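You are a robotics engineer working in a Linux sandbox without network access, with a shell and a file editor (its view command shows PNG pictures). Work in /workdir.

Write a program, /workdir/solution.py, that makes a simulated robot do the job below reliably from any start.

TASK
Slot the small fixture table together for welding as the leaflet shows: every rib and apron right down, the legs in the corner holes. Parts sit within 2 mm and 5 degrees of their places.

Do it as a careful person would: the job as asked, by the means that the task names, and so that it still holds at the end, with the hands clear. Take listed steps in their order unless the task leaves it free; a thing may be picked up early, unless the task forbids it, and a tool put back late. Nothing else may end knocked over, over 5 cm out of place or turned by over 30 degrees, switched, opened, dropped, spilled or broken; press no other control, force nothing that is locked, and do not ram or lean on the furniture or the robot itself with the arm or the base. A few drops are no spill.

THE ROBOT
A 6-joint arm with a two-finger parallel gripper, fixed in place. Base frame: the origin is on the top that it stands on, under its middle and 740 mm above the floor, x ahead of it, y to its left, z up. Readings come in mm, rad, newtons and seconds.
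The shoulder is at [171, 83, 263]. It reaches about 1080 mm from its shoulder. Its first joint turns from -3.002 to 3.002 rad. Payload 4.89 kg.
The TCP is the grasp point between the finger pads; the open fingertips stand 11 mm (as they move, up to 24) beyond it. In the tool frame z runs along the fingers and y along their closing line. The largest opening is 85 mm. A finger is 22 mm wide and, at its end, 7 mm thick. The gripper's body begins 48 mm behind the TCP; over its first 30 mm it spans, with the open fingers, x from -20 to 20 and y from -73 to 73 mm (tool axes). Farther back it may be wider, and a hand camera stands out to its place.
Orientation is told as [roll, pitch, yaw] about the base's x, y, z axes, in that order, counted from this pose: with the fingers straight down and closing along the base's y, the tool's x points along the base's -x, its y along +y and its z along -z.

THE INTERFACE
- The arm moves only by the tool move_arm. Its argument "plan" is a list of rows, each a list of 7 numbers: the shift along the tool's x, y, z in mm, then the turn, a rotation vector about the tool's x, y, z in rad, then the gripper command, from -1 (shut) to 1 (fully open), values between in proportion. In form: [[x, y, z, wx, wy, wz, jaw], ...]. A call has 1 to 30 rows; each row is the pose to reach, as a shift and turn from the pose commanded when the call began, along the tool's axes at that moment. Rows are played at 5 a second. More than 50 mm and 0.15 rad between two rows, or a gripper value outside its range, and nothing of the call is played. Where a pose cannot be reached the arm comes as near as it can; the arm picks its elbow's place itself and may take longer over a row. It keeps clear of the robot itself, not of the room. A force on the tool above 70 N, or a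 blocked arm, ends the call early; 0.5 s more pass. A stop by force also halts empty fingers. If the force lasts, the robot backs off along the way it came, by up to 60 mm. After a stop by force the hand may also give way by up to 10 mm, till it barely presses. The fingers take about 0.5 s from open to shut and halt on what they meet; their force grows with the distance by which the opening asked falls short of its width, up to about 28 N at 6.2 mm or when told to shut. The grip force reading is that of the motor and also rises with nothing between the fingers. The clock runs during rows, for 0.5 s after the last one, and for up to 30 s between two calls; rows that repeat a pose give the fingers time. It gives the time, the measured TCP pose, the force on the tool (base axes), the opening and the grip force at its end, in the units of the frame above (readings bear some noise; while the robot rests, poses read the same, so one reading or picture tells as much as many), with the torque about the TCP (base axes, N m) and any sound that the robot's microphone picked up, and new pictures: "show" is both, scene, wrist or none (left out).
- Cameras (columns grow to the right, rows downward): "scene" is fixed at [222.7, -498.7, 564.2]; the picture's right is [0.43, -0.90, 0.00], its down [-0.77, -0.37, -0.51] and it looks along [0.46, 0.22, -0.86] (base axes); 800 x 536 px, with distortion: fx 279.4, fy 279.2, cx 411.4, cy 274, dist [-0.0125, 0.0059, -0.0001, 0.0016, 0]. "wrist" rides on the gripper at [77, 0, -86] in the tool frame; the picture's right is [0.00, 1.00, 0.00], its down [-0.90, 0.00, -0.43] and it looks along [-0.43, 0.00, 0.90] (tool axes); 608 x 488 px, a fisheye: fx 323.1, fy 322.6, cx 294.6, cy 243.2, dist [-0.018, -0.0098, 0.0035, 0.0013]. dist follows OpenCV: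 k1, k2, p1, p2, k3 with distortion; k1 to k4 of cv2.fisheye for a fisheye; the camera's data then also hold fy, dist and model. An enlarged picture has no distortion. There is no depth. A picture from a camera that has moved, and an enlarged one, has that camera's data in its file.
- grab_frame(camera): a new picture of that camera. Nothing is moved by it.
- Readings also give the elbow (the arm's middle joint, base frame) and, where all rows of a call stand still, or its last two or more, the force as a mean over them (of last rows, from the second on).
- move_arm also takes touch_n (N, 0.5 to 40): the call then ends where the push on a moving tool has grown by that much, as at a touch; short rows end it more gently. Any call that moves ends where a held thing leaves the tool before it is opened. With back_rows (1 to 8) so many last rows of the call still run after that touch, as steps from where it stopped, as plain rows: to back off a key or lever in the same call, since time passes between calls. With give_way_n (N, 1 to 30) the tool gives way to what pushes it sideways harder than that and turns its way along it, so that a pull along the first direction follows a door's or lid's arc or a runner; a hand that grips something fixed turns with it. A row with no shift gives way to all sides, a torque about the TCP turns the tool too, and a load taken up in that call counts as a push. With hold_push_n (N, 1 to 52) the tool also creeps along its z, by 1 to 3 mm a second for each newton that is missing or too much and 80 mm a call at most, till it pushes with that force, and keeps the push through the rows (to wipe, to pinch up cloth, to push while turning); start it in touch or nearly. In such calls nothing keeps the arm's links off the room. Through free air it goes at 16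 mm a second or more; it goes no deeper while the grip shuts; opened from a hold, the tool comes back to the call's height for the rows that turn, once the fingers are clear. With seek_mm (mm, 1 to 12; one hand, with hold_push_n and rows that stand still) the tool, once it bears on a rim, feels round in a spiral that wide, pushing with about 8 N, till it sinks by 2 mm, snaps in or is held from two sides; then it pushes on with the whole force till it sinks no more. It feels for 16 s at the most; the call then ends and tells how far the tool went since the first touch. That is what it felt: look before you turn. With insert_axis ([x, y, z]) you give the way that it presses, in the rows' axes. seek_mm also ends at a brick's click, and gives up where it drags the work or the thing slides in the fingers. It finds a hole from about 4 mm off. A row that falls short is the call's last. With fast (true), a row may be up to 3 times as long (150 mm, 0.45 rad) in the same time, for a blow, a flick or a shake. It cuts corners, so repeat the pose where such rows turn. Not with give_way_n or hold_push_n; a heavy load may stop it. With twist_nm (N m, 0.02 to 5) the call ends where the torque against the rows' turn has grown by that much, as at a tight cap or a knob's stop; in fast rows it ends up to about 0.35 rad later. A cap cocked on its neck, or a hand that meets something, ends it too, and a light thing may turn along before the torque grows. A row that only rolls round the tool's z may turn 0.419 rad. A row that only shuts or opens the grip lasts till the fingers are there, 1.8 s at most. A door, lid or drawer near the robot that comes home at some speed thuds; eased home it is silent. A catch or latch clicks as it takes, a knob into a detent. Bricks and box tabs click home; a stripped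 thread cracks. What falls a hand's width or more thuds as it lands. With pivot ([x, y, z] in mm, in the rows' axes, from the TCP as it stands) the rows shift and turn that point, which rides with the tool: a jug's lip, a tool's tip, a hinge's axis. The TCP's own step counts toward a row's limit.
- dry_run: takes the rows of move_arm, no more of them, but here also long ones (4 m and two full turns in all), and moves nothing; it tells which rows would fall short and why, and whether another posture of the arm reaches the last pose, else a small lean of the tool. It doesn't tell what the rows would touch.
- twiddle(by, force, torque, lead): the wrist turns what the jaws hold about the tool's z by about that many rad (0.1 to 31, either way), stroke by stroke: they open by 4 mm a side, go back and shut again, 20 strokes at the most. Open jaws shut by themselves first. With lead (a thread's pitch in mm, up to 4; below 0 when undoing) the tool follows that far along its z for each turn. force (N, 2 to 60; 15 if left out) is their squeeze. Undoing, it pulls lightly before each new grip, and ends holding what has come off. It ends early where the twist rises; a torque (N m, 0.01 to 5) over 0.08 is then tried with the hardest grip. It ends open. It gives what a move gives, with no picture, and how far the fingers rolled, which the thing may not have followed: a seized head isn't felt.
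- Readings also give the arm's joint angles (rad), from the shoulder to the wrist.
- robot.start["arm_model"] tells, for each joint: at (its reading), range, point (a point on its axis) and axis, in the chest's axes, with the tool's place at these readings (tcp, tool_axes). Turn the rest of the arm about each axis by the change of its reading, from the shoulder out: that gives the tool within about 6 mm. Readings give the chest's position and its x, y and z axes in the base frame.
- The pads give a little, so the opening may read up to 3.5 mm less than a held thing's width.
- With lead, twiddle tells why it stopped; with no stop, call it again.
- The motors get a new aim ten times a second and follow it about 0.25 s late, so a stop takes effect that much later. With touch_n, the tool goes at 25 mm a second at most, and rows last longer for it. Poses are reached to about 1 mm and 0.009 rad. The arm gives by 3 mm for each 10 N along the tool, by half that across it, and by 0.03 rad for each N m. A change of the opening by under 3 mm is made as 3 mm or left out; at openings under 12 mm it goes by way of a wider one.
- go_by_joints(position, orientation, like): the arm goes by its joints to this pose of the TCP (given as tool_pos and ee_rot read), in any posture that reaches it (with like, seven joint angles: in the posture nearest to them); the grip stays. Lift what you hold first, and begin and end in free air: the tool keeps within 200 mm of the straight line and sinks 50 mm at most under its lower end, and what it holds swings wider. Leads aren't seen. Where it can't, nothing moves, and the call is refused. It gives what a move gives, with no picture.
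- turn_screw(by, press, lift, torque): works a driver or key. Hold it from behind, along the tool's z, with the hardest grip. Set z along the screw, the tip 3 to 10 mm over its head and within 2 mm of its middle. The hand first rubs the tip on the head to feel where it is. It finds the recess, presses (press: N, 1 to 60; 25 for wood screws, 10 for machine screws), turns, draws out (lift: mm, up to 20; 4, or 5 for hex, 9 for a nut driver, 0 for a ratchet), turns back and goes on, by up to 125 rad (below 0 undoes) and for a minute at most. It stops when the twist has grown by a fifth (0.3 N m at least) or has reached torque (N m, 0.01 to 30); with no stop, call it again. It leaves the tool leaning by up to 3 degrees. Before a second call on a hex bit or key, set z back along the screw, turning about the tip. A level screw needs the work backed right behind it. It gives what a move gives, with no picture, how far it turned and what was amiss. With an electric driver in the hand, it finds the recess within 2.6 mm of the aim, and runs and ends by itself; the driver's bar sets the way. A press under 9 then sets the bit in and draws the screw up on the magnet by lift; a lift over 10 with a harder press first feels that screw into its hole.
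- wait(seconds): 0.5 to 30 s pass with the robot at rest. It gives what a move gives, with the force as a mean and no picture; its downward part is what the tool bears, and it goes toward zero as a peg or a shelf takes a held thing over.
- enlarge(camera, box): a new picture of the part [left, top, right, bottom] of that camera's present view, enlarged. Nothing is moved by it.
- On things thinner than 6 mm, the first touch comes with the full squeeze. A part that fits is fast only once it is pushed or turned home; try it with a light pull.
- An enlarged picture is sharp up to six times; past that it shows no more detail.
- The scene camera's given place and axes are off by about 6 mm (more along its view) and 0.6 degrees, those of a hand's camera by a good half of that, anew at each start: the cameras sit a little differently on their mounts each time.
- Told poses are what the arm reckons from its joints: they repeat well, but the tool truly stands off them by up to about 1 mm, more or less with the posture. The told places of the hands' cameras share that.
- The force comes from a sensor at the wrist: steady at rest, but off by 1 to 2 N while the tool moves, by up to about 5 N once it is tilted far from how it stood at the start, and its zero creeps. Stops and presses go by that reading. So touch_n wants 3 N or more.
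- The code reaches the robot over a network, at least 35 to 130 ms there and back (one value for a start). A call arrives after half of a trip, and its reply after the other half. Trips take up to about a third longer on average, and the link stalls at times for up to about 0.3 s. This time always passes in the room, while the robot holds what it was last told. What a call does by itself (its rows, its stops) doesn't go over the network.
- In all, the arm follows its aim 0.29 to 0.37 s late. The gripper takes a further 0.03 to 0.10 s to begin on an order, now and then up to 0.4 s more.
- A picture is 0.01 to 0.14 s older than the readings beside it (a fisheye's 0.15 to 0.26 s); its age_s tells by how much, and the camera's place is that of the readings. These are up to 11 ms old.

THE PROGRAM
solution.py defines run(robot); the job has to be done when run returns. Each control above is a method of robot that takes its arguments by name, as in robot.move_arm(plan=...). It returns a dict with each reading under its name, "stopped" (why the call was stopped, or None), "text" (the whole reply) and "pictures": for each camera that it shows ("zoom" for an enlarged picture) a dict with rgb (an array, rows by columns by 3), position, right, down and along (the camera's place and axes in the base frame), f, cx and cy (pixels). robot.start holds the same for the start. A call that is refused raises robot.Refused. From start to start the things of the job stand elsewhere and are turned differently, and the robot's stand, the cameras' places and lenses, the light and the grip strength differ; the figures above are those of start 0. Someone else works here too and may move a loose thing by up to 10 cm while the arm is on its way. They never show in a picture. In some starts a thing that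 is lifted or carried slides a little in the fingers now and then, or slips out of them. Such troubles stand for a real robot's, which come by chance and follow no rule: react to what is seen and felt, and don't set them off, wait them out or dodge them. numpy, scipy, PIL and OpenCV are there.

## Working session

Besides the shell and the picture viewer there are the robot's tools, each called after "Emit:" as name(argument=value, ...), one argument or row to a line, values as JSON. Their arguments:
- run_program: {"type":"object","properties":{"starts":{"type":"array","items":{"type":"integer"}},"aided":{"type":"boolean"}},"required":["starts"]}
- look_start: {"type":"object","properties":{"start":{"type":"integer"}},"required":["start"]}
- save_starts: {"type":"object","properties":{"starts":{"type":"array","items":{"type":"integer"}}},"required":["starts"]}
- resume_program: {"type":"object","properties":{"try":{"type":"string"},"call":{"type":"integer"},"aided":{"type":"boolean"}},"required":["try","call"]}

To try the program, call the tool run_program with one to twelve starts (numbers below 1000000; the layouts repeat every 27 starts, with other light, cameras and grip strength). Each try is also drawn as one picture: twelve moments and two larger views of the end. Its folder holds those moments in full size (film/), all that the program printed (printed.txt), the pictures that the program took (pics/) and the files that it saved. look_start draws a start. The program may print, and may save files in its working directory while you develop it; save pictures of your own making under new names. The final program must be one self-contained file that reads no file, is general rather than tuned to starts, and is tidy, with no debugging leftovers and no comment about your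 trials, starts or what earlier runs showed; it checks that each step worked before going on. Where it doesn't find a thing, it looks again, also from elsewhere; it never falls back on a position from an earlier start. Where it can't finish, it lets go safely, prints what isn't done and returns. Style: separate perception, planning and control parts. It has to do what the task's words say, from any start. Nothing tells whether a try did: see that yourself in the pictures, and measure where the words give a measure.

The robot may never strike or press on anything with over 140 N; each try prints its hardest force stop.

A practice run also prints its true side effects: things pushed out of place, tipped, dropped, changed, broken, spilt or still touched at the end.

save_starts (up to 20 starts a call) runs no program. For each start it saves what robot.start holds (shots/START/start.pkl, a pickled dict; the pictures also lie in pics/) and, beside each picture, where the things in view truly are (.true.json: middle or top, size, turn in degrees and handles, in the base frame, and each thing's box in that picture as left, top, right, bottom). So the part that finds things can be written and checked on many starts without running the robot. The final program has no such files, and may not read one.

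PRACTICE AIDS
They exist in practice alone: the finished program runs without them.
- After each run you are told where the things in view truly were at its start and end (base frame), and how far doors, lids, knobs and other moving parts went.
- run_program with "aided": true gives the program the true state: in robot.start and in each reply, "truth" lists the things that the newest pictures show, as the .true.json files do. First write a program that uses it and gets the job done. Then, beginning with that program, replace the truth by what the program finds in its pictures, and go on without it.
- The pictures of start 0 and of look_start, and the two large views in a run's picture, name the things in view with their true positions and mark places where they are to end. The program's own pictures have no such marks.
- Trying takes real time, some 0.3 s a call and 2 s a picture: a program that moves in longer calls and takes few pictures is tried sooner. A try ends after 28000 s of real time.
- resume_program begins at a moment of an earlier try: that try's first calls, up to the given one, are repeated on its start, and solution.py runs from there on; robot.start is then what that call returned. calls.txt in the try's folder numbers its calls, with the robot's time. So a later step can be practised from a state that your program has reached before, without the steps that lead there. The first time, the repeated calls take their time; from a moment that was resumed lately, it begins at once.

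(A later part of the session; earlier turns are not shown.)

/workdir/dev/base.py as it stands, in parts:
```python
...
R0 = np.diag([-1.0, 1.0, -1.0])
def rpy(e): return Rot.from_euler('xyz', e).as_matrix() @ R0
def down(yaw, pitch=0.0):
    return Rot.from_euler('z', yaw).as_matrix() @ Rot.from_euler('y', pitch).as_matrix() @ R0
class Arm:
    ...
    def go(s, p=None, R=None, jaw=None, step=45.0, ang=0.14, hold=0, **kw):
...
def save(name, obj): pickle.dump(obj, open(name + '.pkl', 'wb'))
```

Emit:
run_program(
  starts=[12],
  aided=true,
)

```text
start 12: the program ran to its end; ended at 10 s after 7 calls; force stops 0; side effects: none; picture: runs/004_start12/film.png
truly, at the start (base frame, mm): long rib middle [354.0, -810.0, 27.0], turned 90.0 degrees; long apron middle [318.0, -810.0, 27.0], turned 90.0 degrees; long apron middle [282.0, -810.0, 27.0], turned 90.0 degrees; long rib middle [246.0, -810.0, 27.0], turned 90.0 degrees; cross rib middle [330.0, -282.0, 27.0], turned -180.0 degrees; end apron middle [330.0, -246.0, 27.0], turned -180.0 degrees; cross rib middle [330.0, -210.0, 27.0], turned -180.0 degrees; cross rib middle [330.0, -174.0, 27.0], turned -180.0 degrees; end apron middle [330.0, -138.0, 27.0], turned -180.0 degrees; table leg middle [509.0, -899.0, 41.0], turned -89.0 degrees; table leg middle [516.0, -815.0, 41.0], turned 136.0 degrees; table leg middle [385.0, -803.0, 41.0], turned 89.0 degrees; table leg middle [451.0, -670.0, 41.0], turned 152.0 degrees; fixture table leaflet middle [25.0, -494.0, 133.0], turned 98.0 degrees
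truly, at the end (base frame, mm): long rib middle [354.0, -810.0, 27.0], turned 90.0 degrees; long apron middle [318.0, -810.0, 27.0], turned 90.0 degrees; long apron middle [282.0, -810.0, 27.0], turned 90.0 degrees; long rib middle [246.0, -810.0, 27.0], turned 90.0 degrees; cross rib middle [330.0, -282.0, 27.0], turned -180.0 degrees; end apron middle [330.0, -246.0, 27.0], turned -180.0 degrees; cross rib middle [330.0, -210.0, 27.0], turned -180.0 degrees; cross rib middle [330.0, -174.0, 27.0], turned -180.0 degrees; end apron middle [330.0, -138.0, 27.0], turned -180.0 degrees; table leg middle [509.0, -899.0, 41.0], turned -89.0 degrees; table leg middle [516.0, -815.0, 41.0], turned 136.0 degrees; table leg middle [385.0, -803.0, 41.0], turned 89.0 degrees; table leg middle [451.0, -670.0, 41.0], turned 152.0 degrees; fixture table leaflet middle [25.0, -494.0, 133.0], turned 98.0 degrees
time_s: 5.5
tool_pos: [429.9, -299.9, 400.2]
ee_rot: [0.0, 0.0, 0.0]
wrist_force: [-0.6, -0.1, 0.1]
mean force: [-0.38, 0.4, -0.2]
torque: [-0.01, -0.1, -0.03]
finger_gap: 85.3
finger_force: 0.0
joint angles: [-0.967, -0.077, 0.0, 1.761, 1.686, 1.571, -0.967]
elbow: [47.1, 30.9, 687.0]
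joints allow a turn about the tool's z of: [4.014, -2.094]
chest position: [0.1, 0.0, 263.0]
chest axes: [[1.0, 0.0, 0.0], [0.0, 1.0, 0.0], [0.0, 0.0, 1.0]]
2.14 times; it has an f, cx and cy of its own
time_s: 9.6
tool_pos: [365.0, -424.6, 353.8]
ee_rot: [0.235, -0.359, 1.946]
wrist_force: [-0.2, -0.4, -0.9]
torque: [0.05, 0.02, 0.0]
finger_gap: 85.3
finger_force: 0.1
joint angles: [-1.11, 0.293, 0.0, 1.429, 1.346, 1.777, -3.061]
elbow: [121.2, -107.0, 670.1]
out of reach, approached as far as the arm can: row 16 (row 16: joint 6 at its end (1 is at the shoulder); short by 10.0 mm and 0.122 rad)
joints allow a turn about the tool's z of: [6.109, 0.0]
chest position: [0.1, 0.0, 263.0]
chest axes: [[1.0, 0.0, 0.0], [0.0, 1.0, 0.0], [0.0, 0.0, 1.0]]
0.95 times; it has an f, cx and cy of its own {'position': array([ 420.1, -511. ,  404.8]), 'right': array([-0.8755, -0.4311,  0.2182]), 'down': array([-0.1611,  0.6862,  0.7093]), 'along': array([-0.4555,  0.5859, -0.6703]), 'f': 308.5, 'cx': 291.3, 'cy': 447.3, 'age_s': 0.197} (608, 608, 3)
```

```bash
cd /workdir; ls -R runs/004_start12; cat runs/004_start12/calls.txt
```

```text
runs/004_start12:
calls.txt
film
film.png
out.pkl
pics
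printed.txt
solution.py

runs/004_start12/film:
00_0s.png
01_0s.png
02_0s.png
03_5s.png
04_5s.png
05_5s.png
06_5s.png
07_5s.png
08_5s.png
09_10s.png
10_10s.png
11_10s.png

runs/004_start12/pics:
000_scene.json
000_scene.png
000_wrist.json
000_wrist.png
005_zoom.json
005_zoom.png
007_wrist.json
007_wrist.png
008_zoom.json
008_zoom.png
1 1.1 s move_arm
2 3.7 s move_arm
3 5.5 s move_arm
4 5.6 s enlarge
5 9.6 s move_arm
6 9.8 s grab_frame
7 9.9 s enlarge
```

View /workdir/runs/004_start12/pics/005_zoom.png

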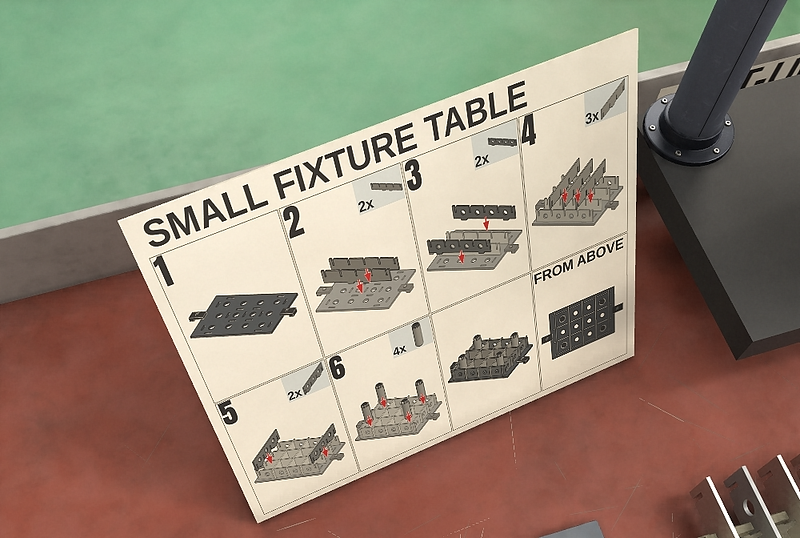

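View /workdir/runs/004_start12/film.png

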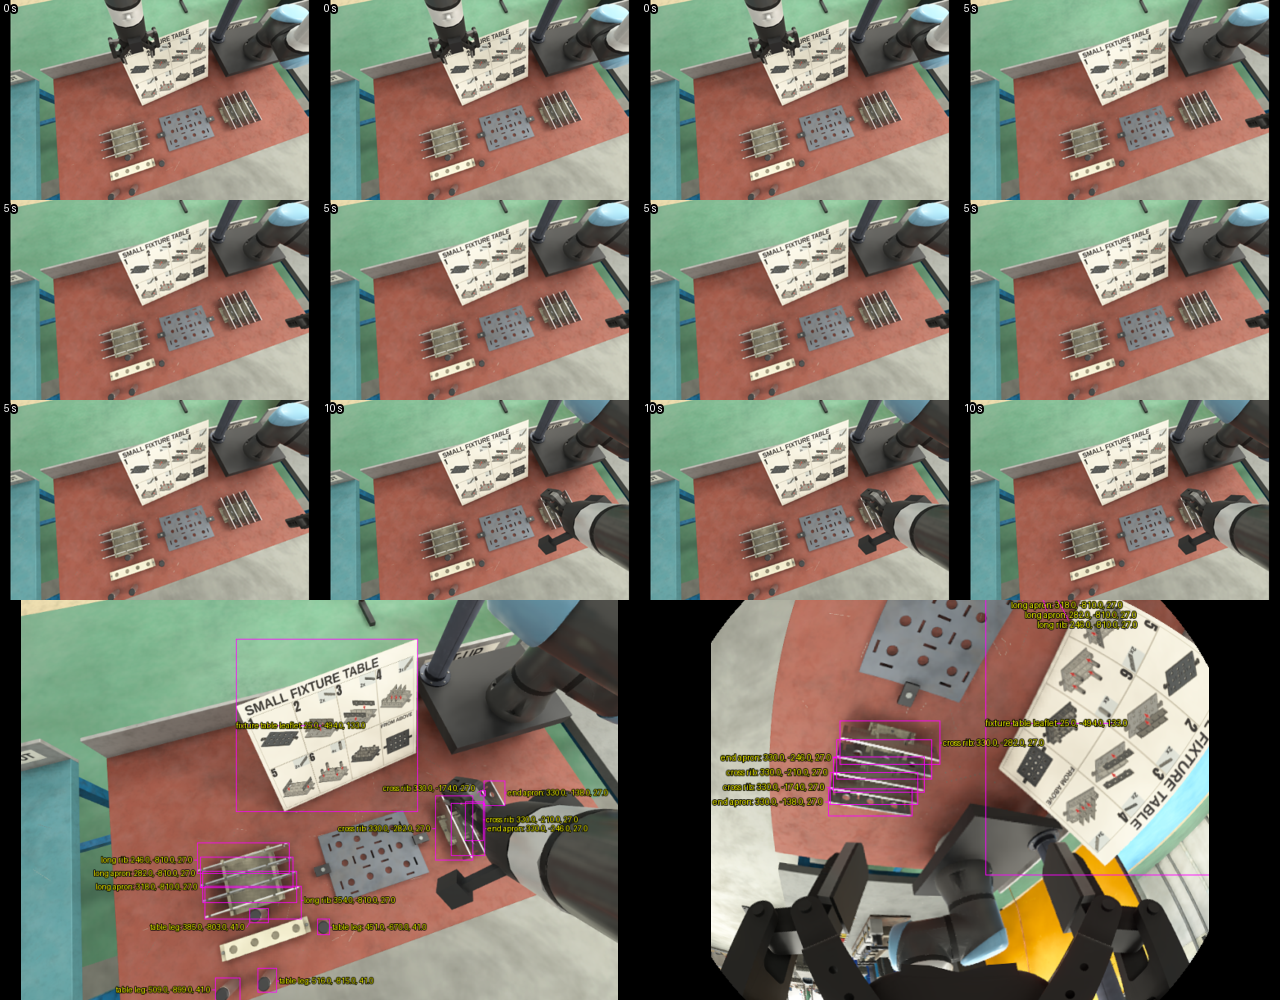

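```bash
cd /workdir; cat dev/base.py > solution.py; cat >> solution.py <<'EOF'
CAM_P = np.array([77., 0, -86])
def cam_pose(target, dist, yaw, pitch):
    R = down(yaw, pitch)
    along = R @ np.array([-0.43, 0, 0.903])
    c = np.array(target, float) - along * dist
    return c - R @ CAM_P, R
def run(robot):
    a = Arm(robot); out = {}
    a.go(a.p + [0, 0, 80])
    a.go([400, -400, 400])
    a.go([430, -300, 400], down(0), hold=2)
    for i, (u, v) in enumerate([(382,165),(415,150),(452,138),(500,115),(365,240),(415,222),(462,205),(505,188)]):
        if i: out['s%d' % i] = robot.enlarge(camera='scene', box=[u-55, v-45, u+55, v+45])
    views = {'plate': ([330,-520,5], 300, 0, 0.44), 'plate2': ([330,-520,5], 260, 0, 0.0), 'cross': ([330,-230,25], 260, np.pi/2, -0.3), 'cross2': ([330,-200,25], 260, -np.pi/2, -0.3),
             'long': ([310,-810,25], 280, -np.pi, -0.3), 'longtop': ([300,-810,25], 300, -np.pi, 0.44), 'legs': ([440,-830,25], 280, -np.pi/2, 0.0)}
    for k, (t, d, yaw, pitch) in views.items():
        p, R = cam_pose(t, d, yaw, pitch)
        a.go([a.p[0], a.p[1], 330])
        cur = np.arctan2(-a.R[1, 0], -a.R[0, 0]) if False else None
        a.go([p[0], p[1], 330], down(-0.8))
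        a.go([p[0], p[1], 330], R)
        a.go(p, R, hold=2)
        print(k, p, a.last['text'])
        out[k] = robot.grab_frame(camera='wrist')
        out[k + 'z'] = robot.enlarge(camera='wrist', box=[140, 100, 450, 380])
    save('out', out)
EOF
```

```text
(no output)
```

Emit:
run_program(
  starts=[12],
  aided=true,
)

```text
start 12: the program ran to its end; ended at 72 s after 52 calls; force stops 0; side effects: none; picture: runs/005_start12/film.png
truly, at the start (base frame, mm): long rib middle [354.0, -810.0, 27.0], turned 90.0 degrees; long apron middle [318.0, -810.0, 27.0], turned 90.0 degrees; long apron middle [282.0, -810.0, 27.0], turned 90.0 degrees; long rib middle [246.0, -810.0, 27.0], turned 90.0 degrees; cross rib middle [330.0, -282.0, 27.0], turned -180.0 degrees; end apron middle [330.0, -246.0, 27.0], turned -180.0 degrees; cross rib middle [330.0, -210.0, 27.0], turned -180.0 degrees; cross rib middle [330.0, -174.0, 27.0], turned -180.0 degrees; end apron middle [330.0, -138.0, 27.0], turned -180.0 degrees; table leg middle [509.0, -899.0, 41.0], turned -89.0 degrees; table leg middle [516.0, -815.0, 41.0], turned 136.0 degrees; table leg middle [385.0, -803.0, 41.0], turned 89.0 degrees; table leg middle [451.0, -670.0, 41.0], turned 152.0 degrees; fixture table leaflet middle [25.0, -494.0, 133.0], turned 98.0 degrees
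truly, at the end (base frame, mm): long rib middle [354.0, -810.0, 27.0], turned 90.0 degrees; long apron middle [318.0, -810.0, 27.0], turned 90.0 degrees; long apron middle [282.0, -810.0, 27.0], turned 90.0 degrees; long rib middle [246.0, -810.0, 27.0], turned 90.0 degrees; cross rib middle [330.0, -282.0, 27.0], turned -180.0 degrees; end apron middle [330.0, -246.0, 27.0], turned -180.0 degrees; cross rib middle [330.0, -210.0, 27.0], turned -180.0 degrees; cross rib middle [330.0, -174.0, 27.0], turned -180.0 degrees; end apron middle [330.0, -138.0, 27.0], turned -180.0 degrees; table leg middle [509.0, -899.0, 41.0], turned -89.0 degrees; table leg middle [516.0, -815.0, 41.0], turned 136.0 degrees; table leg middle [385.0, -803.0, 41.0], turned 89.0 degrees; table leg middle [451.0, -670.0, 41.0], turned 152.0 degrees

cross [ 330.         -307.21320617  156.85085966] time_s: 32.0
tool_pos: [330.1, -306.9, 157.0]
ee_rot: [-0.002, -0.3, 1.569]
wrist_force: [-0.3, -0.1, -0.7]
mean force: [-0.51, -0.89, -1.51]
torque: [-0.01, -0.08, -0.01]
finger_gap: 85.3
finger_force: 0.0
joint angles: [-1.244, 0.147, 0.0, 2.175, 2.035, 1.473, -2.827]
elbow: [87.1, -56.9, 683.1]
joints allow a turn about the tool's z of: [5.76, -0.175]
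chest position: [0.1, 0.0, 263.0]
chest axes: [[1.0, 0.0, 0.0], [0.0, 1.0, 0.0], [0.0, 0.0, 1.0]]
cross2 [ 330.         -122.78679383  156.85085966] time_s: 42.0
tool_pos: [329.8, -122.5, 157.1]
ee_rot: [0.003, -0.298, -1.571]
wrist_force: [-0.2, 0.7, 0.9]
mean force: [0.29, 0.23, 0.51]
torque: [-0.01, 0.01, 0.02]
finger_gap: 85.3
finger_force: 0.1
joint angles: [-0.7, -0.246, 0.0, 2.714, 2.665, 1.796, 0.848]
elbow: [-15.1, 72.1, 675.0]
joints allow a turn about the tool's z of: [2.094, -3.84]
chest position: [0.1, 0.0, 263.0]
chest axes: [[1.0, 0.0, 0.0], [0.0, 1.0, 0.0], [0.0, 0.0, 1.0]]
long [ 400.76619491 -810.          171.56276288] time_s: 53.5
tool_pos: [400.4, -783.0, 171.8]
ee_rot: [-0.073, -0.224, -2.449]
wrist_force: [-0.8, -0.1, 0.3]
mean force: [-0.43, -0.6, -0.19]
torque: [0.04, -0.09, 0.02]
finger_gap: 85.3
finger_force: 0.0
joint angles: [-1.251, 1.025, 0.0, 0.747, 1.784, 1.806, 1.204]
elbow: [181.0, -342.9, 484.0]
joints allow a turn about the tool's z of: [1.745, -4.189]
chest position: [0.1, 0.0, 263.0]
chest axes: [[1.0, 0.0, 0.0], [0.0, 1.0, 0.0], [0.0, 0.0, 1.0]]
longtop [ 268.2908794  -810.          214.43743471] time_s: 64.2
tool_pos: [341.9, -846.6, 208.8]
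ee_rot: [0.096, 0.434, 2.698]
wrist_force: [0.1, 1.2, -0.6]
mean force: [-0.29, 0.91, -0.63]
torque: [-0.19, 0.03, -0.05]
finger_gap: 85.3
finger_force: 0.0
joint angles: [-1.487, 0.895, 0.0, 1.019, 2.231, 1.251, 2.171]
elbow: [95.1, -330.0, 529.0]
joints allow a turn about the tool's z of: [0.873, -5.236]
chest position: [0.1, 0.0, 263.0]
chest axes: [[1.0, 0.0, 0.0], [0.0, 1.0, 0.0], [0.0, 0.0, 1.0]]
legs [ 440.   -786.6   191.84] time_s: 72.0
tool_pos: [442.8, -871.1, 191.0]
ee_rot: [-0.018, 0.302, 2.738]
wrist_force: [-0.7, 0.5, -0.3]
mean force: [-0.57, 0.05, -0.85]
torque: [-0.1, -0.11, -0.03]
finger_gap: 85.3
finger_force: 0.1
joint angles: [-1.363, 1.248, 0.0, 0.304, 1.712, 1.314, 2.199]
elbow: [150.1, -393.1, 397.9]
joints allow a turn about the tool's z of: [0.698, -5.236]
chest position: [0.1, 0.0, 263.0]
chest axes: [[1.0, 0.0, 0.0], [0.0, 1.0, 0.0], [0.0, 0.0, 1.0]]
```

```bash
cd /workdir; head -40 runs/005_start12/printed.txt; ls runs/005_start12/pics/*.png; cat runs/005_start12/calls.txt | tr '\n' ';'; python3 -c "
import cv2,numpy as np,glob
fs=sorted(glob.glob('runs/005_start12/pics/*zoom.png'))
ims=[cv2.imread(f) for f in fs[:7]]
print([i.shape for i in ims])
ims=[cv2.resize(i,(660,500)) for i in ims]
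cv2.imwrite('dev/a.png',np.vstack([np.hstack(ims[0:3]),np.hstack([ims[3],ims[4],ims[6]])]))
"
```

```text
plate [ 361.7091206  -520.          194.43743471] time_s: 14.0
tool_pos: [361.7, -520.1, 194.7]
ee_rot: [0.0, 0.438, 0.002]
wrist_force: [-0.9, -0.4, 0.5]
mean force: [-0.6, -0.9, -0.15]
torque: [0.08, -0.13, 0.02]
finger_gap: 85.3
finger_force: 0.0
joint angles: [-1.114, 0.515, 0.0, 1.59, 1.901, 1.962, -1.075]
elbow: [157.9, -185.0, 633.0]
joints allow a turn about the tool's z of: [4.014, -1.92]
chest position: [0.1, 0.0, 263.0]
chest axes: [[1.0, 0.0, 0.0], [0.0, 1.0, 0.0], [0.0, 0.0, 1.0]]
plate2 [ 295.2  -520.    153.78] time_s: 22.0
tool_pos: [295.2, -519.6, 153.8]
ee_rot: [0.002, -0.002, -0.002]
wrist_force: [-0.1, -0.3, -0.2]
mean force: [-0.07, -0.62, -0.67]
torque: [0.04, -0.03, 0.02]
finger_gap: 85.3
finger_force: 0.1
joint angles: [-1.384, 0.389, 0.0, 1.908, 2.295, 1.569, -1.382]
elbow: [97.0, -156.8, 655.8]
joints allow a turn about the tool's z of: [4.363, -1.571]
chest position: [0.1, 0.0, 263.0]
chest axes: [[1.0, 0.0, 0.0], [0.0, 1.0, 0.0], [0.0, 0.0, 1.0]]
cross [ 330.         -307.21320617  156.85085966] time_s: 32.0
tool_pos: [330.1, -306.9, 157.0]
ee_rot: [-0.002, -0.3, 1.569]
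wrist_force: [-0.3, -0.1, -0.7]
mean force: [-0.51, -0.89, -1.51]
torque: [-0.01, -0.08, -0.01]
finger_gap: 85.3
finger_force: 0.0
joint angles: [-1.244, 0.147, 0.0, 2.175, 2.035, 1.473, -2.827]
elbow: [87.1, -56.9, 683.1]
joints allow a turn about the tool's z of: [5.76, -0.175]
chest position: [0.1, 0.0, 263.0]
chest axes: [[1.0, 0.0, 0.0], [0.0, 1.0, 0.0], [0.0, 0.0, 1.0]]
cross2 [ 330.         -122.78679383  156.85085966] time_s: 42.0
runs/005_start12/pics/000_scene.png
runs/005_start12/pics/000_wrist.png
runs/005_start12/pics/005_zoom.png
runs/005_start12/pics/006_zoom.png
runs/005_start12/pics/007_zoom.png
runs/005_start12/pics/008_zoom.png
runs/005_start12/pics/009_zoom.png
runs/005_start12/pics/010_zoom.png
runs/005_start12/pics/011_zoom.png
runs/005_start12/pics/017_wrist.png
runs/005_start12/pics/018_zoom.png
runs/005_start12/pics/024_wrist.png
runs/005_start12/pics/025_zoom.png
runs/005_start12/pics/032_wrist.png
runs/005_start12/pics/033_zoom.png
runs/005_start12/pics/039_wrist.png
runs/005_start12/pics/040_zoom.png
runs/005_start12/pics/047_wrist.png
runs/005_start12/pics/048_zoom.png
runs/005_start12/pics/055_wrist.png
runs/005_start12/pics/056_zoom.png
runs/005_start12/pics/062_wrist.png
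runs/005_start12/pics/063_zoom.png
1 1.1 s move_arm;2 3.7 s move_arm;3 5.5 s move_arm;4 5.6 s enlarge;5 5.8 s enlarge;6 6.0 s enlarge;7 6.1 s enlarge;8 6.3 s enlarge;9 6.4 s enlarge;10 6.6 s enlarge;11 7.8 s move_arm;12 9.9 s move_arm;13 12.1 s move_arm;14 14.0 s move_arm;15 14.2 s grab_frame;16 14.3 s enlarge;17 15.9 s move_arm;18 18.1 s move_arm;19 20.0 s move_arm;20 22.0 s move_arm;21 22.1 s grab_frame;22 22.3 s enlarge;23 23.9 s move_arm;24 25.9 s move_arm;25 30.0 s move_arm;26 32.0 s move_arm;27 32.1 s grab_frame;28 32.3 s enlarge;29 33.9 s move_arm;30 38.1 s move_arm;31 40.0 s move_arm;32 42.0 s move_arm;33 42.1 s grab_frame;34 42.3 s enlarge;35 43.9 s move_arm;36 48.1 s move_arm;37 51.5 s move_arm;38 53.5 s move_arm;39 53.7 s grab_frame;40 53.8 s enlarge;41 55.7 s move_arm;42 58.3 s move_arm;43 62.4 s move_arm;44 64.2 s move_arm;45 64.4 s grab_frame;46 64.5 s enlarge;47 65.9 s move_arm;48 68.1 s move_arm;49 70.0 s move_arm;50 72.0 s move_arm;51 72.2 s grab_frame;52 72.3 s enlarge;[(538, 800, 3), (538, 800, 3), (538, 800, 3), (538, 800, 3), (538, 800, 3), (538, 800, 3), (538, 800, 3)]
```

View /workdir/dev/a.png

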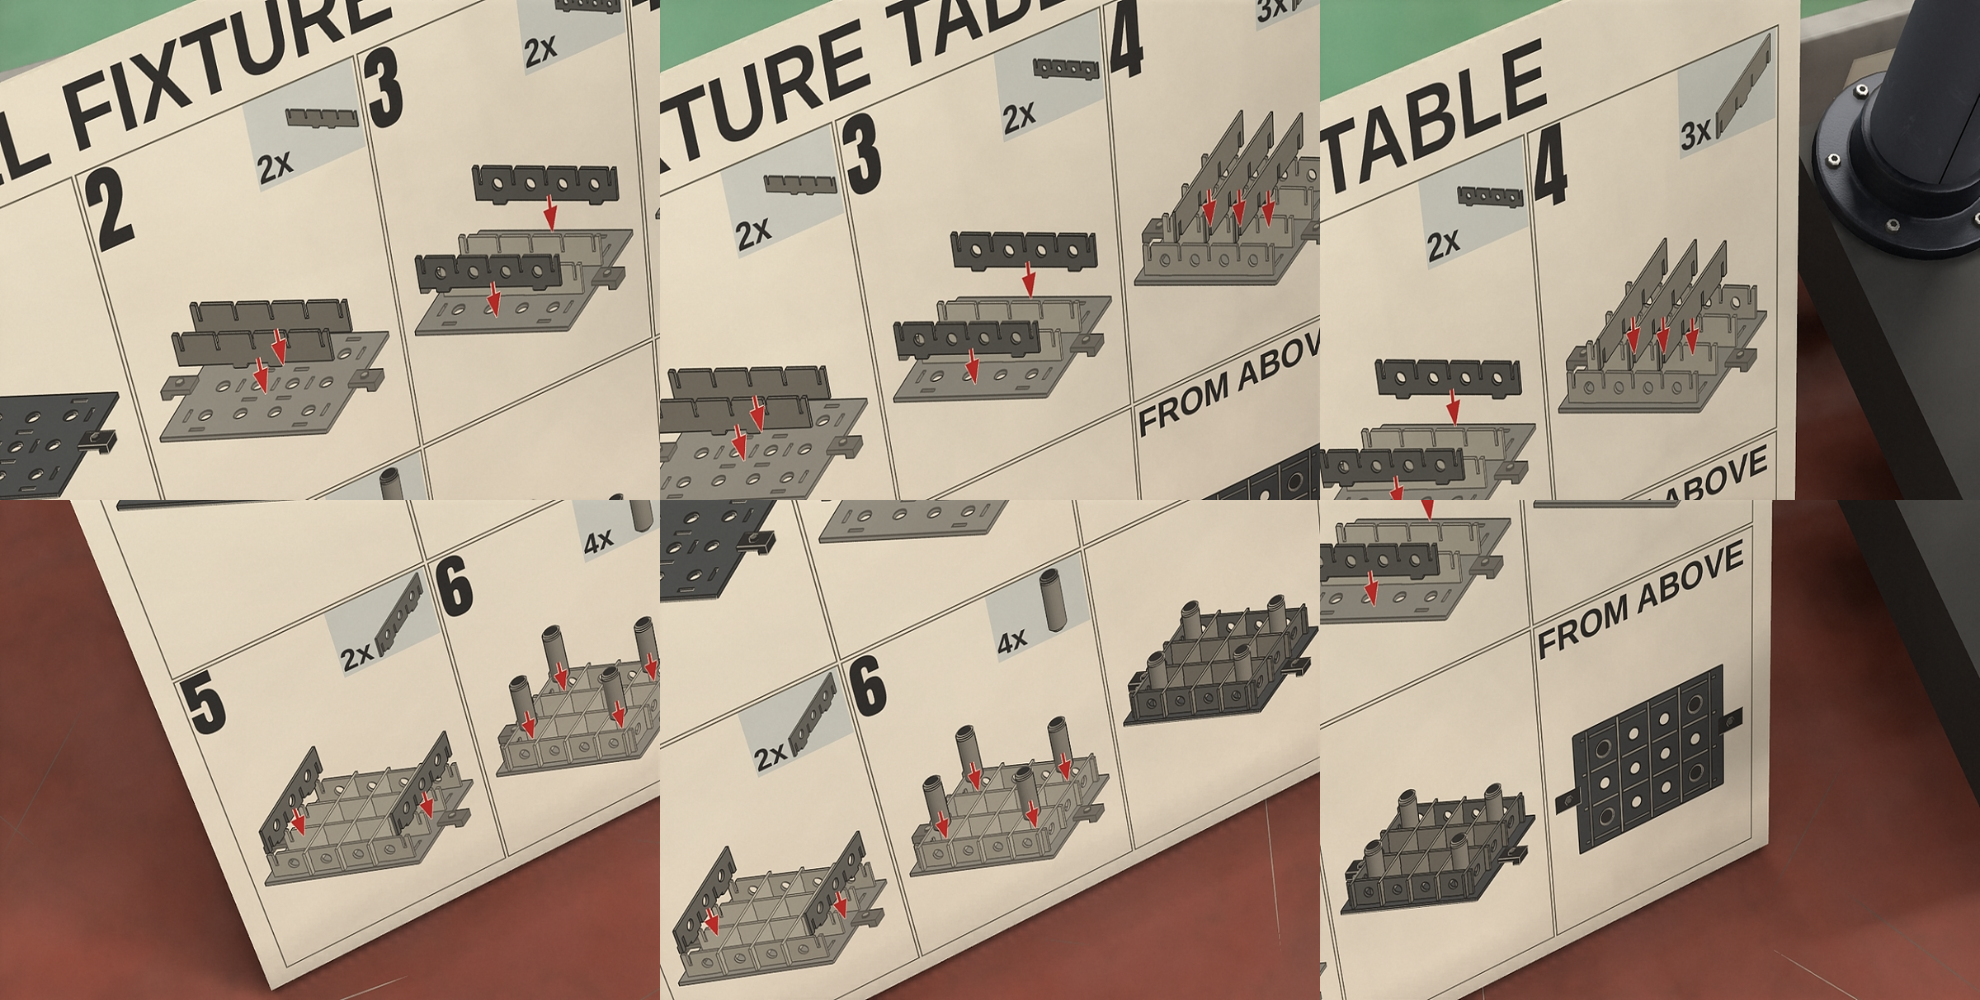

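```bash
cd /workdir; cat > dev/mont.py <<'EOF'
import sys,cv2,numpy as np
out=sys.argv[1]; cols=int(sys.argv[2]); fs=sys.argv[3:]
ims=[cv2.imread(f) for f in fs]
H=max(i.shape[0] for i in ims); W=max(i.shape[1] for i in ims)
rows=(len(ims)+cols-1)//cols
M=np.zeros((rows*H,cols*W,3),np.uint8)
for k,i in enumerate(ims):
    r,c=divmod(k,cols); M[r*H:r*H+i.shape[0],c*W:c*W+i.shape[1]]=i
    cv2.putText(M,fs[k].split('/')[-1],(c*W+5,r*H+18),0,0.55,(0,255,255),1)
cv2.imwrite(out,M)
EOF
d=runs/005_start12/pics; python3 dev/mont.py dev/a.png 3 $d/018_zoom.png $d/033_zoom.png $d/040_zoom.png $d/048_zoom.png $d/056_zoom.png $d/062_wrist.png
```

```text
(no output)
```

View /workdir/dev/a.png

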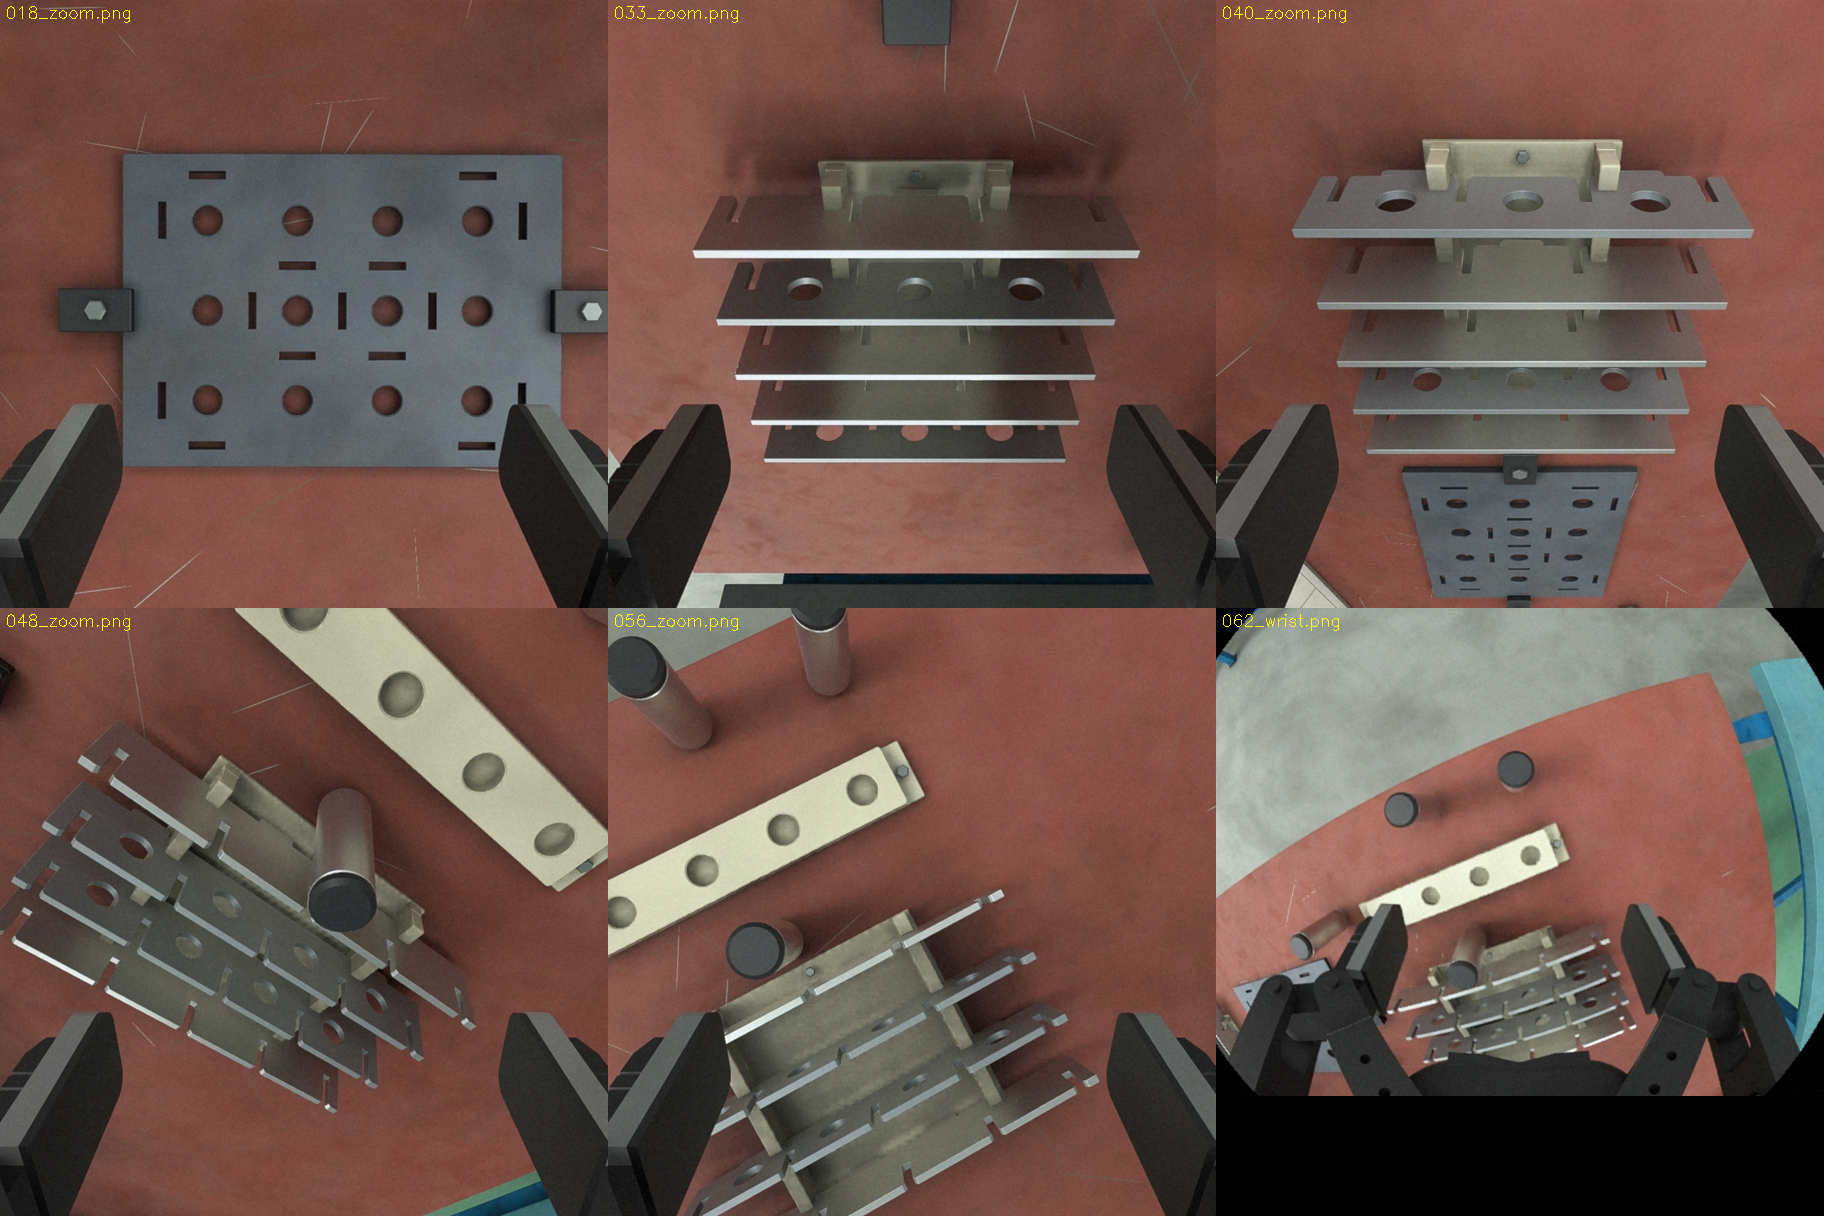

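```bash
cd /workdir; cat > dev/t1.py <<'EOF'
import pickle,numpy as np,sys
sys.path.insert(0,'dev')
from base import *
np.set_printoptions(precision=4,suppress=True,linewidth=200)
for i in range(12):
    s=pickle.load(open(f'shots/{i}/start.pkl','rb'))
    w=s['pictures']['wrist']; C=np.c_[w['right'],w['down'],w['along']]
    Ra=np.array(s['arm_model']['tool_axes']).T
    Rr=rpy(s['ee_rot'])
    print(i,Rr.T@(w['position']-s['tool_pos']), Rot.from_matrix(Rr.T@C).as_euler('zyx'), Rot.from_matrix(Ra.T@C).as_euler('zyx'), s['ee_rot'], Rot.from_matrix(Ra@R0).as_euler('xyz'))
o=pickle.load(open('runs/005_start12/out.pkl','rb'))
print(o['plate'].keys(), o['plate']['text'])
print({k:v for k,v in o['platez']['pictures']['zoom'].items() if k!='rgb'})
print({k:v for k,v in o['plate']['pictures']['wrist'].items() if k!='rgb'})
print(o['plate'].get('truth'))
EOF
python3 dev/t1.py
```

```text
0 [ 77.5718   0.6    -85.845 ] [ 1.5725 -0.4454 -0.0011] [ 1.572  -0.4444 -0.0013] [0.0, 0.002, 0.0] [ 0.0001  0.001  -0.0005]
1 [ 76.5   0.8 -85.6] [ 1.572  -0.445  -0.0001] [ 1.5723 -0.4449  0.0004] [0.0, 0.0, 0.0] [ 0.0004 -0.0001  0.0003]
2 [ 77.8998   0.1558 -85.8   ] [ 1.5742 -0.4435  0.002 ] [ 1.5725 -0.4437  0.0011] [0.0, 0.0, 0.002] [-0.0002  0.0002  0.0005]
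3 [ 77.6      0.1568 -85.8013] [ 1.5711 -0.4437 -0.0018] [ 1.5713 -0.4441 -0.0005] [-0.004, 0.0, 0.0] [-0.0028  0.0004  0.0002]
4 [ 76.7982  -0.9536 -85.9   ] [ 1.5687 -0.4448  0.0002] [ 1.5694 -0.4443 -0.0003] [0.0, 0.0, -0.002] [-0.0008 -0.0005 -0.0013]
5 [ 76.2018  -0.8476 -85.6   ] [ 1.571  -0.4458  0.0021] [ 1.5706 -0.4465  0.0012] [0.0, 0.0, 0.002] [-0.0007  0.0007  0.0016]
6 [ 75.8   0.  -85.6] [ 1.5712 -0.4453  0.0025] [ 1.5708 -0.4454  0.002 ] [0.0, 0.0, 0.0] [-0.0004  0.0001 -0.0003]
7 [ 76.5  -0.9 -85.6] [ 1.5705 -0.4453 -0.001 ] [ 1.5704 -0.4451 -0.0012] [0.0, 0.0, 0.0] [-0.0002 -0.0002 -0.0001]
8 [ 75.9   0.4 -85.4] [ 1.5691 -0.4462 -0.0007] [ 1.5695 -0.4453  0.    ] [0.0, 0.0, 0.0] [ 0.0005 -0.0009  0.0004]
9 [ 75.7291  -0.2195 -85.6514] [ 1.5709 -0.4444  0.0007] [ 1.5703 -0.4446  0.0015] [-0.002, -0.002, 0.002] [-0.0009 -0.0018  0.0014]
10 [ 77.4      0.9857 -85.6991] [ 1.5691 -0.4456 -0.001 ] [ 1.5695 -0.4455 -0.0022] [0.001, 0.0, 0.0] [-0.0004 -0.0001  0.0004]
11 [ 77.9018  -1.0156 -85.6981] [ 1.5714 -0.4451 -0.0006] [ 1.5707 -0.445   0.0001] [-0.002, 0.0, 0.002] [-0.001  -0.0001  0.0013]
dict_keys(['stopped', 'text', 'taken', 'truth', 'pictures']) taken
{'position': array([ 327.9, -519.4,  304.9]), 'right': array([-0.0002,  1.    , -0.0001]), 'down': array([1.    , 0.0002, 0.0071]), 'along': array([ 0.0071, -0.0001, -1.    ]), 'f': 534.1, 'cx': 302.9, 'cy': 311.2, 'age_s': 0.227}
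{'position': array([ 327.9, -519.4,  304.9]), 'right': array([-0.0002,  1.    , -0.    ]), 'down': array([1.    , 0.0002, 0.0071]), 'along': array([ 0.0071, -0.    , -1.    ]), 'f': 323.1, 'cx': 294.6, 'cy': 243.2, 'fy': 322.6, 'dist': array([-0.018 , -0.0098,  0.0035,  0.0013]), 'model': 'fisheye', 'age_s': 0.21}
[{'name': 'long rib', 'centre': [354.0, -810.0, 27.0], 'size': [220.0, 4.0, 46.0], 'yaw': 90.0, 'tilt': 0, 'foot_top_z': [5.0, 50.0]}, {'name': 'long apron', 'centre': [318.0, -810.0, 27.0], 'size': [220.0, 4.0, 46.0], 'yaw': 90.0, 'tilt': 0, 'foot_top_z': [5.0, 50.0]}, {'name': 'long apron', 'centre': [282.0, -810.0, 27.0], 'size': [220.0, 4.0, 46.0], 'yaw': 90.0, 'tilt': 0, 'foot_top_z': [5.0, 50.0]}, {'name': 'long rib', 'centre': [246.0, -810.0, 27.0], 'size': [220.0, 4.0, 46.0], 'yaw': 90.0, 'tilt': 0, 'foot_top_z': [5.0, 50.0]}, {'name': 'cross rib', 'centre': [330.0, -282.0, 27.0], 'size': [170.0, 4.0, 46.0], 'yaw': -180.0, 'tilt': 0, 'foot_top_z': [5.0, 50.0]}, {'name': 'end apron', 'centre': [330.0, -246.0, 27.0], 'size': [170.0, 4.0, 46.0], 'yaw': -180.0, 'tilt': 0, 'foot_top_z': [5.0, 50.0]}, {'name': 'cross rib', 'centre': [330.0, -210.0, 27.0], 'size': [170.0, 4.0, 46.0], 'yaw': -180.0, 'tilt': 0, 'foot_top_z': [5.0, 50.0]}, {'name': 'cross rib', 'centre': [330.0, -174.0, 27.0], 'size': [170.0, 4.0, 46.0], 'yaw': -180.0, 'tilt': 0, 'foot_top_z': [5.0, 50.0]}, {'name': 'end apron', 'centre': [330.0, -138.0, 27.0], 'size': [170.0, 4.0, 46.0], 'yaw': -180.0, 'tilt': 0, 'foot_top_z': [5.0, 50.0]}, {'name': 'table leg', 'centre': [509.0, -899.0, 41.0], 'size': [25.0, 25.0, 82.0], 'yaw': -89.0, 'tilt': 0, 'foot_top_z': [0.0, 82.0]}, {'name': 'table leg', 'centre': [516.0, -815.0, 41.0], 'size': [25.0, 25.0, 82.0], 'yaw': 136.0, 'tilt': 0, 'foot_top_z': [0.0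, 82.0]}, {'name': 'table leg', 'centre': [385.0, -803.0, 41.0], 'size': [25.0, 25.0, 82.0], 'yaw': 89.0, 'tilt': 0, 'foot_top_z': [0.0, 82.0]}, {'name': 'table leg', 'centre': [451.0, -670.0, 41.0], 'size': [25.0, 25.0, 82.0], 'yaw': 152.0, 'tilt': 0, 'foot_top_z': [0.0, 82.0]}, {'name': 'fixture table leaflet', 'centre': [25.0, -494.0, 133.0], 'size': [420.0, 193.0, 265.0], 'yaw': 98.0, 'tilt': 0, 'foot_top_z': [0.0, 265.0]}]
```

```bash
cd /workdir; cat > dev/kin.py <<'EOF'
import numpy as np
from scipy.spatial.transform import Rotation as Rot
class Kin:
    def __init__(s, start):
        m = start['arm_model']; c = np.array(start['chest position'], float)
        P = np.array(m['point']) + c; A = np.array(m['axis'])
        lat = A[1]; s.base = np.array([P[0][0], P[0][1], P[1][2]])
        flat = lambda v: v - lat * (v @ lat)
        s.a2 = np.linalg.norm(flat(P[3] - P[1])); s.a3 = np.linalg.norm(flat(P[4] - P[3]))
        s.d4 = (P[5] - s.base) @ lat; s.d5 = (P[6] - P[5]) @ A[5]
        tcp = np.array(m['tcp']) + c; s.d6 = (tcp - P[5]) @ A[6]
        s.range = np.array(m['range'])
    def ik(s, p, R):
        z = R[:, 2]; w = p - s.d6 * z - s.base
        rho = np.hypot(w[0], w[1])
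        q1 = np.arctan2(w[1], w[0]) - np.arcsin(s.d4 / rho)
        rad = np.array([np.cos(q1), np.sin(q1), 0]); lat = np.array([-np.sin(q1), np.cos(q1), 0])
        a5 = np.cross(z, lat); a5 /= np.linalg.norm(a5)
        w1 = w - s.d5 * a5 - s.d4 * lat
        r, h = w1 @ rad, w1[2]; D = np.hypot(r, h)
        q6 = np.arctan2(R[:, 1] @ a5 * -1, -R[:, 0] @ a5)
        if D < s.a2 + s.a3:
            e = np.arctan2(h, r) + np.arccos((s.a2**2 + D**2 - s.a3**2) / (2 * s.a2 * D))
            el = s.base + s.a2 * (np.cos(e) * rad + np.sin(e) * np.array([0, 0, 1]))
        else: el = None
        return dict(q1=q1, q6=q6, slack=s.a2 + s.a3 - D, w1=w1 + s.base, w2=w + s.base, elbow=el, lat=lat, a5=a5)
EOF
cat > dev/t2.py <<'EOF'
import pickle,numpy as np,sys,json
sys.path.insert(0,'dev')
from base import *
from kin import *
np.set_printoptions(precision=3,suppress=True,linewidth=200)
for i in range(3):
    s=pickle.load(open(f'shots/{i}/start.pkl','rb')); k=Kin(s); print(k.base,k.a2,k.a3,k.d4,k.d5,k.d6)
    print(k.ik(np.array(s['tool_pos']),rpy(s['ee_rot'])),s['joint angles'],s['elbow'])
print(k.ik(np.array([341.9, -846.6, 208.8]),rpy([0.096, 0.434, 2.698])), [-1.487, 0.895, 0.0, 1.019, 2.231, 1.251, 2.171])
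for i in range(27):
    T={}
    for j in (i,i+27):
      for c in ('scene','wrist'):
        try:
          for t in json.load(open(f'shots/{j}/pics/000_{c}.true.json'))['things']: T[t['name']+str(t['centre'])]=t
        except FileNotFoundError: pass
    L=[t for t in T.values() if 'leaflet' in t['name']]
    if not L: continue
    L=L[0]; r=min([t for t in T.values() if t['name']=='long rib'],key=lambda t:t['centre'][0])['centre']
    a=np.radians(L['yaw']); u=np.array([np.cos(a),np.sin(a),0]); n=np.array([np.sin(a),-np.cos(a),0])
    c=np.array([*L['centre'][:2],0.]); b=c+96*n; t=b-134*n+[0,0,265]
    S=np.array([b+(t-b)*f+u*g for f in np.linspace(0,1,40) for g in np.linspace(-210,210,60)])
    res=[]
    for p in ([r[0],r[1],55],[r[0]+84-75,r[1]+310,51],[r[0]+84,r[1]+310-100,51],[r[0]+84,r[1]+310+100,51]):
        q=k.ik(np.array(p,float),down(-np.pi/2))
        pts=[q['w1']+q['lat']*x for x in np.linspace(-20,134,12)]+[q['w1']+(q['elbow']-q['w1'])*x for x in np.linspace(0,1,12)]
        res.append(min(np.linalg.norm(S-x,axis=1).min() for x in pts)-42)
    print(i,L['centre'],L['yaw'],np.round(res))
EOF
python3 dev/t2.py
```

```text
[ 60.1   0.1 262.9] 425.01936619963266 391.9604823568304 133.96220000000005 -99.97082000000002 242.03239000000002
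{'q1': np.float64(-0.9298366567434542), 'q6': np.float64(0.9298356981781427), 'slack': np.float64(107.9618674441549), 'w1': array([ 447.989, -519.833,  549.112]), 'w2': array([ 495.584, -359.6  ,  549.232]), 'elbow': array([ 215.53 , -208.241,  599.169]), 'lat': array([0.802, 0.598, 0.   ]), 'a5': array([ 0.598, -0.802, -0.001])} [-0.93, 0.187, 0.0, 1.724, 1.911, 1.571, -0.929] [113.0, -59.0, 681.1]
[ 59.9   0.1 262.9] 424.976782511067 391.9914501834235 133.96734 -99.96615999999997 242.05894000000004
{'q1': np.float64(-1.733344542104077), 'q6': np.float64(1.733344542104077), 'slack': np.float64(136.7094446105948), 'w1': array([ -44.379, -635.768,  480.959]), 'w2': array([ 104.   , -558.8  ,  480.959]), 'elbow': array([  16.445, -264.876,  592.3  ]), 'lat': array([ 0.987, -0.162,  0.   ]), 'a5': array([-0.162, -0.987, -0.   ])} [-1.733, 0.246, 0.0, 1.841, 2.089, 1.571, -1.735] [50.0, -104.1, 675.1]
[ 60.    0.  262.9] 425.03536896866484 391.9300572479833 134.03665999999998 -100.01299999999995 242.11950000000007
{'q1': np.float64(-1.5449665924185518), 'q6': np.float64(1.5469665924185518), 'slack': np.float64(59.778033809323915), 'w1': array([  78.091, -700.241,  550.42 ]), 'w2': array([ 209.5 , -596.8 ,  550.42]), 'elbow': array([  67.97 , -308.471,  555.196]), 'lat': array([1.   , 0.026, 0.   ]), 'a5': array([ 0.026, -1.   ,  0.   ])} [-1.546, 0.302, 0.0, 1.574, 1.878, 1.571, -1.546] [70.0, -126.0, 668.9]
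{'q1': np.float64(-1.4868467059287318), 'q6': np.float64(-2.170445487036633), 'slack': np.float64(-95.5195757645605), 'w1': array([ 134.737, -888.162,  458.376]), 'w2': array([ 260.326, -782.143,  427.461]), 'elbow': None, 'lat': array([0.996, 0.084, 0.   ]), 'a5': array([ 0.08 , -0.948,  0.309])} [-1.487, 0.895, 0.0, 1.019, 2.231, 1.251, 2.171]Traceback (most recent call last):
  File "/workdir/dev/t2.py", line 26, in <module>
    pts=[q['w1']+q['lat']*x for x in np.linspace(-20,134,12)]+[q['w1']+(q['elbow']-q['w1'])*x for x in np.linspace(0,1,12)]
                                                                        ~~~~~~~~~~^~~~~~~~
TypeError: unsupported operand type(s) for -: 'NoneType' and 'float'
```

```bash
cd /workdir; sed -i 's/s.d5 = (P\[6\] - P\[5\]) @ A\[5\]/s.d5 = abs((P[6] - P[5]) @ A[5])/; s/q6 = np.arctan2(R\[:, 1\] @ a5 \* -1, -R\[:, 0\] @ a5)/q6 = np.arctan2(R[:, 1] @ a5, -R[:, 0] @ a5)/' dev/kin.py; python3 dev/t2.py | cut -c1-260
```

```text
[ 60.1   0.1 262.9] 425.01936619963266 391.9604823568304 133.96220000000005 99.97082000000002 242.03239000000002
{'q1': np.float64(-0.9298366567434542), 'q6': np.float64(-0.9298356981781427), 'slack': np.float64(284.60504486046705), 'w1': array([ 328.431, -359.576,  549.351]), 'w2': array([ 495.584, -359.6  ,  549.232]), 'elbow': array([107.55 , -63.503, 680.446]), 'lat'
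[ 59.9   0.1 262.9] 424.976782511067 391.9914501834235 133.96734 99.96615999999997 242.05894000000004
{'q1': np.float64(-1.733344542104077), 'q6': np.float64(-1.733344542104077), 'slack': np.float64(321.92541254716576), 'w1': array([ -12.024, -438.471,  480.959]), 'w2': array([ 104.   , -558.8  ,  480.959]), 'elbow': array([  43.096, -102.364,  674.997]), 'lat
[ 60.    0.  262.9] 425.03536896866484 391.9300572479833 134.03665999999998 100.01299999999995 242.11950000000007
{'q1': np.float64(-1.5449665924185518), 'q6': np.float64(-1.5469665924185518), 'slack': np.float64(239.80279191849365), 'w1': array([  72.925, -500.282,  550.42 ]), 'w2': array([ 209.5 , -596.8 ,  550.42]), 'elbow': array([  63.274, -126.717,  668.593]), 'lat'
{'q1': np.float64(-1.4868467059287318), 'q6': np.float64(2.170445487036633), 'slack': np.float64(103.26935728412877), 'w1': array([ 118.786, -698.602,  396.547]), 'w2': array([ 260.326, -782.143,  427.461]), 'elbow': array([  87.835, -330.794,  528.335]), 'lat
1 [27.0, -444.0, 133.0] 79.0 [ 88.  38. 117.  82.]
2 [55.0, -451.0, 133.0] 102.0 [  3.  57.  94. 121.]
4 [41.0, -507.0, 133.0] 86.0 [ 60.  43. 111.  94.]
5 [9.0, -523.0, 133.0] 85.0 [ 86.  64. 133. 115.]
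7 [12.0, -508.0, 133.0] 94.0 [ 62.  82. 135. 141.]
8 [20.0, -591.0, 133.0] 105.0 [ 34. 105. 136. 174.]
10 [86.0, -587.0, 133.0] 99.0 [-6. 32. 75. 97.]
11 [46.0, -479.0, 133.0] 90.0 [ 41.  42. 102.  97.]
12 [25.0, -494.0, 133.0] 98.0 [ 35.  72. 117. 135.]
13 [96.0, -424.0, 133.0] 79.0 [68.  0. 78. 42.]
14 [13.0, -444.0, 133.0] 104.0 [ 50.  77. 110. 145.]
17 [4.0, -473.0, 133.0] 94.0 [ 69.  89. 141. 147.]
18 [-12.0, -489.0, 133.0] 101.0 [ 59. 106. 146. 172.]
19 [-43.0, -572.0, 133.0] 74.0 [125.  54. 139.  90.]
20 [96.0, -444.0, 133.0] 95.0 [-8.  7. 58. 66.]
21 [58.0, -436.0, 133.0] 77.0 [101.  29. 112.  70.]
22 [-24.0, -607.0, 133.0] 87.0 [ 70.  60. 123. 126.]
23 [5.0, -527.0, 133.0] 108.0 [ 22. 107. 132. 178.]
24 [35.0, -492.0, 133.0] 86.0 [49. 15. 80. 65.]
26 [-18.0, -589.0, 133.0] 92.0 [ 54.  69. 123. 126.]
```

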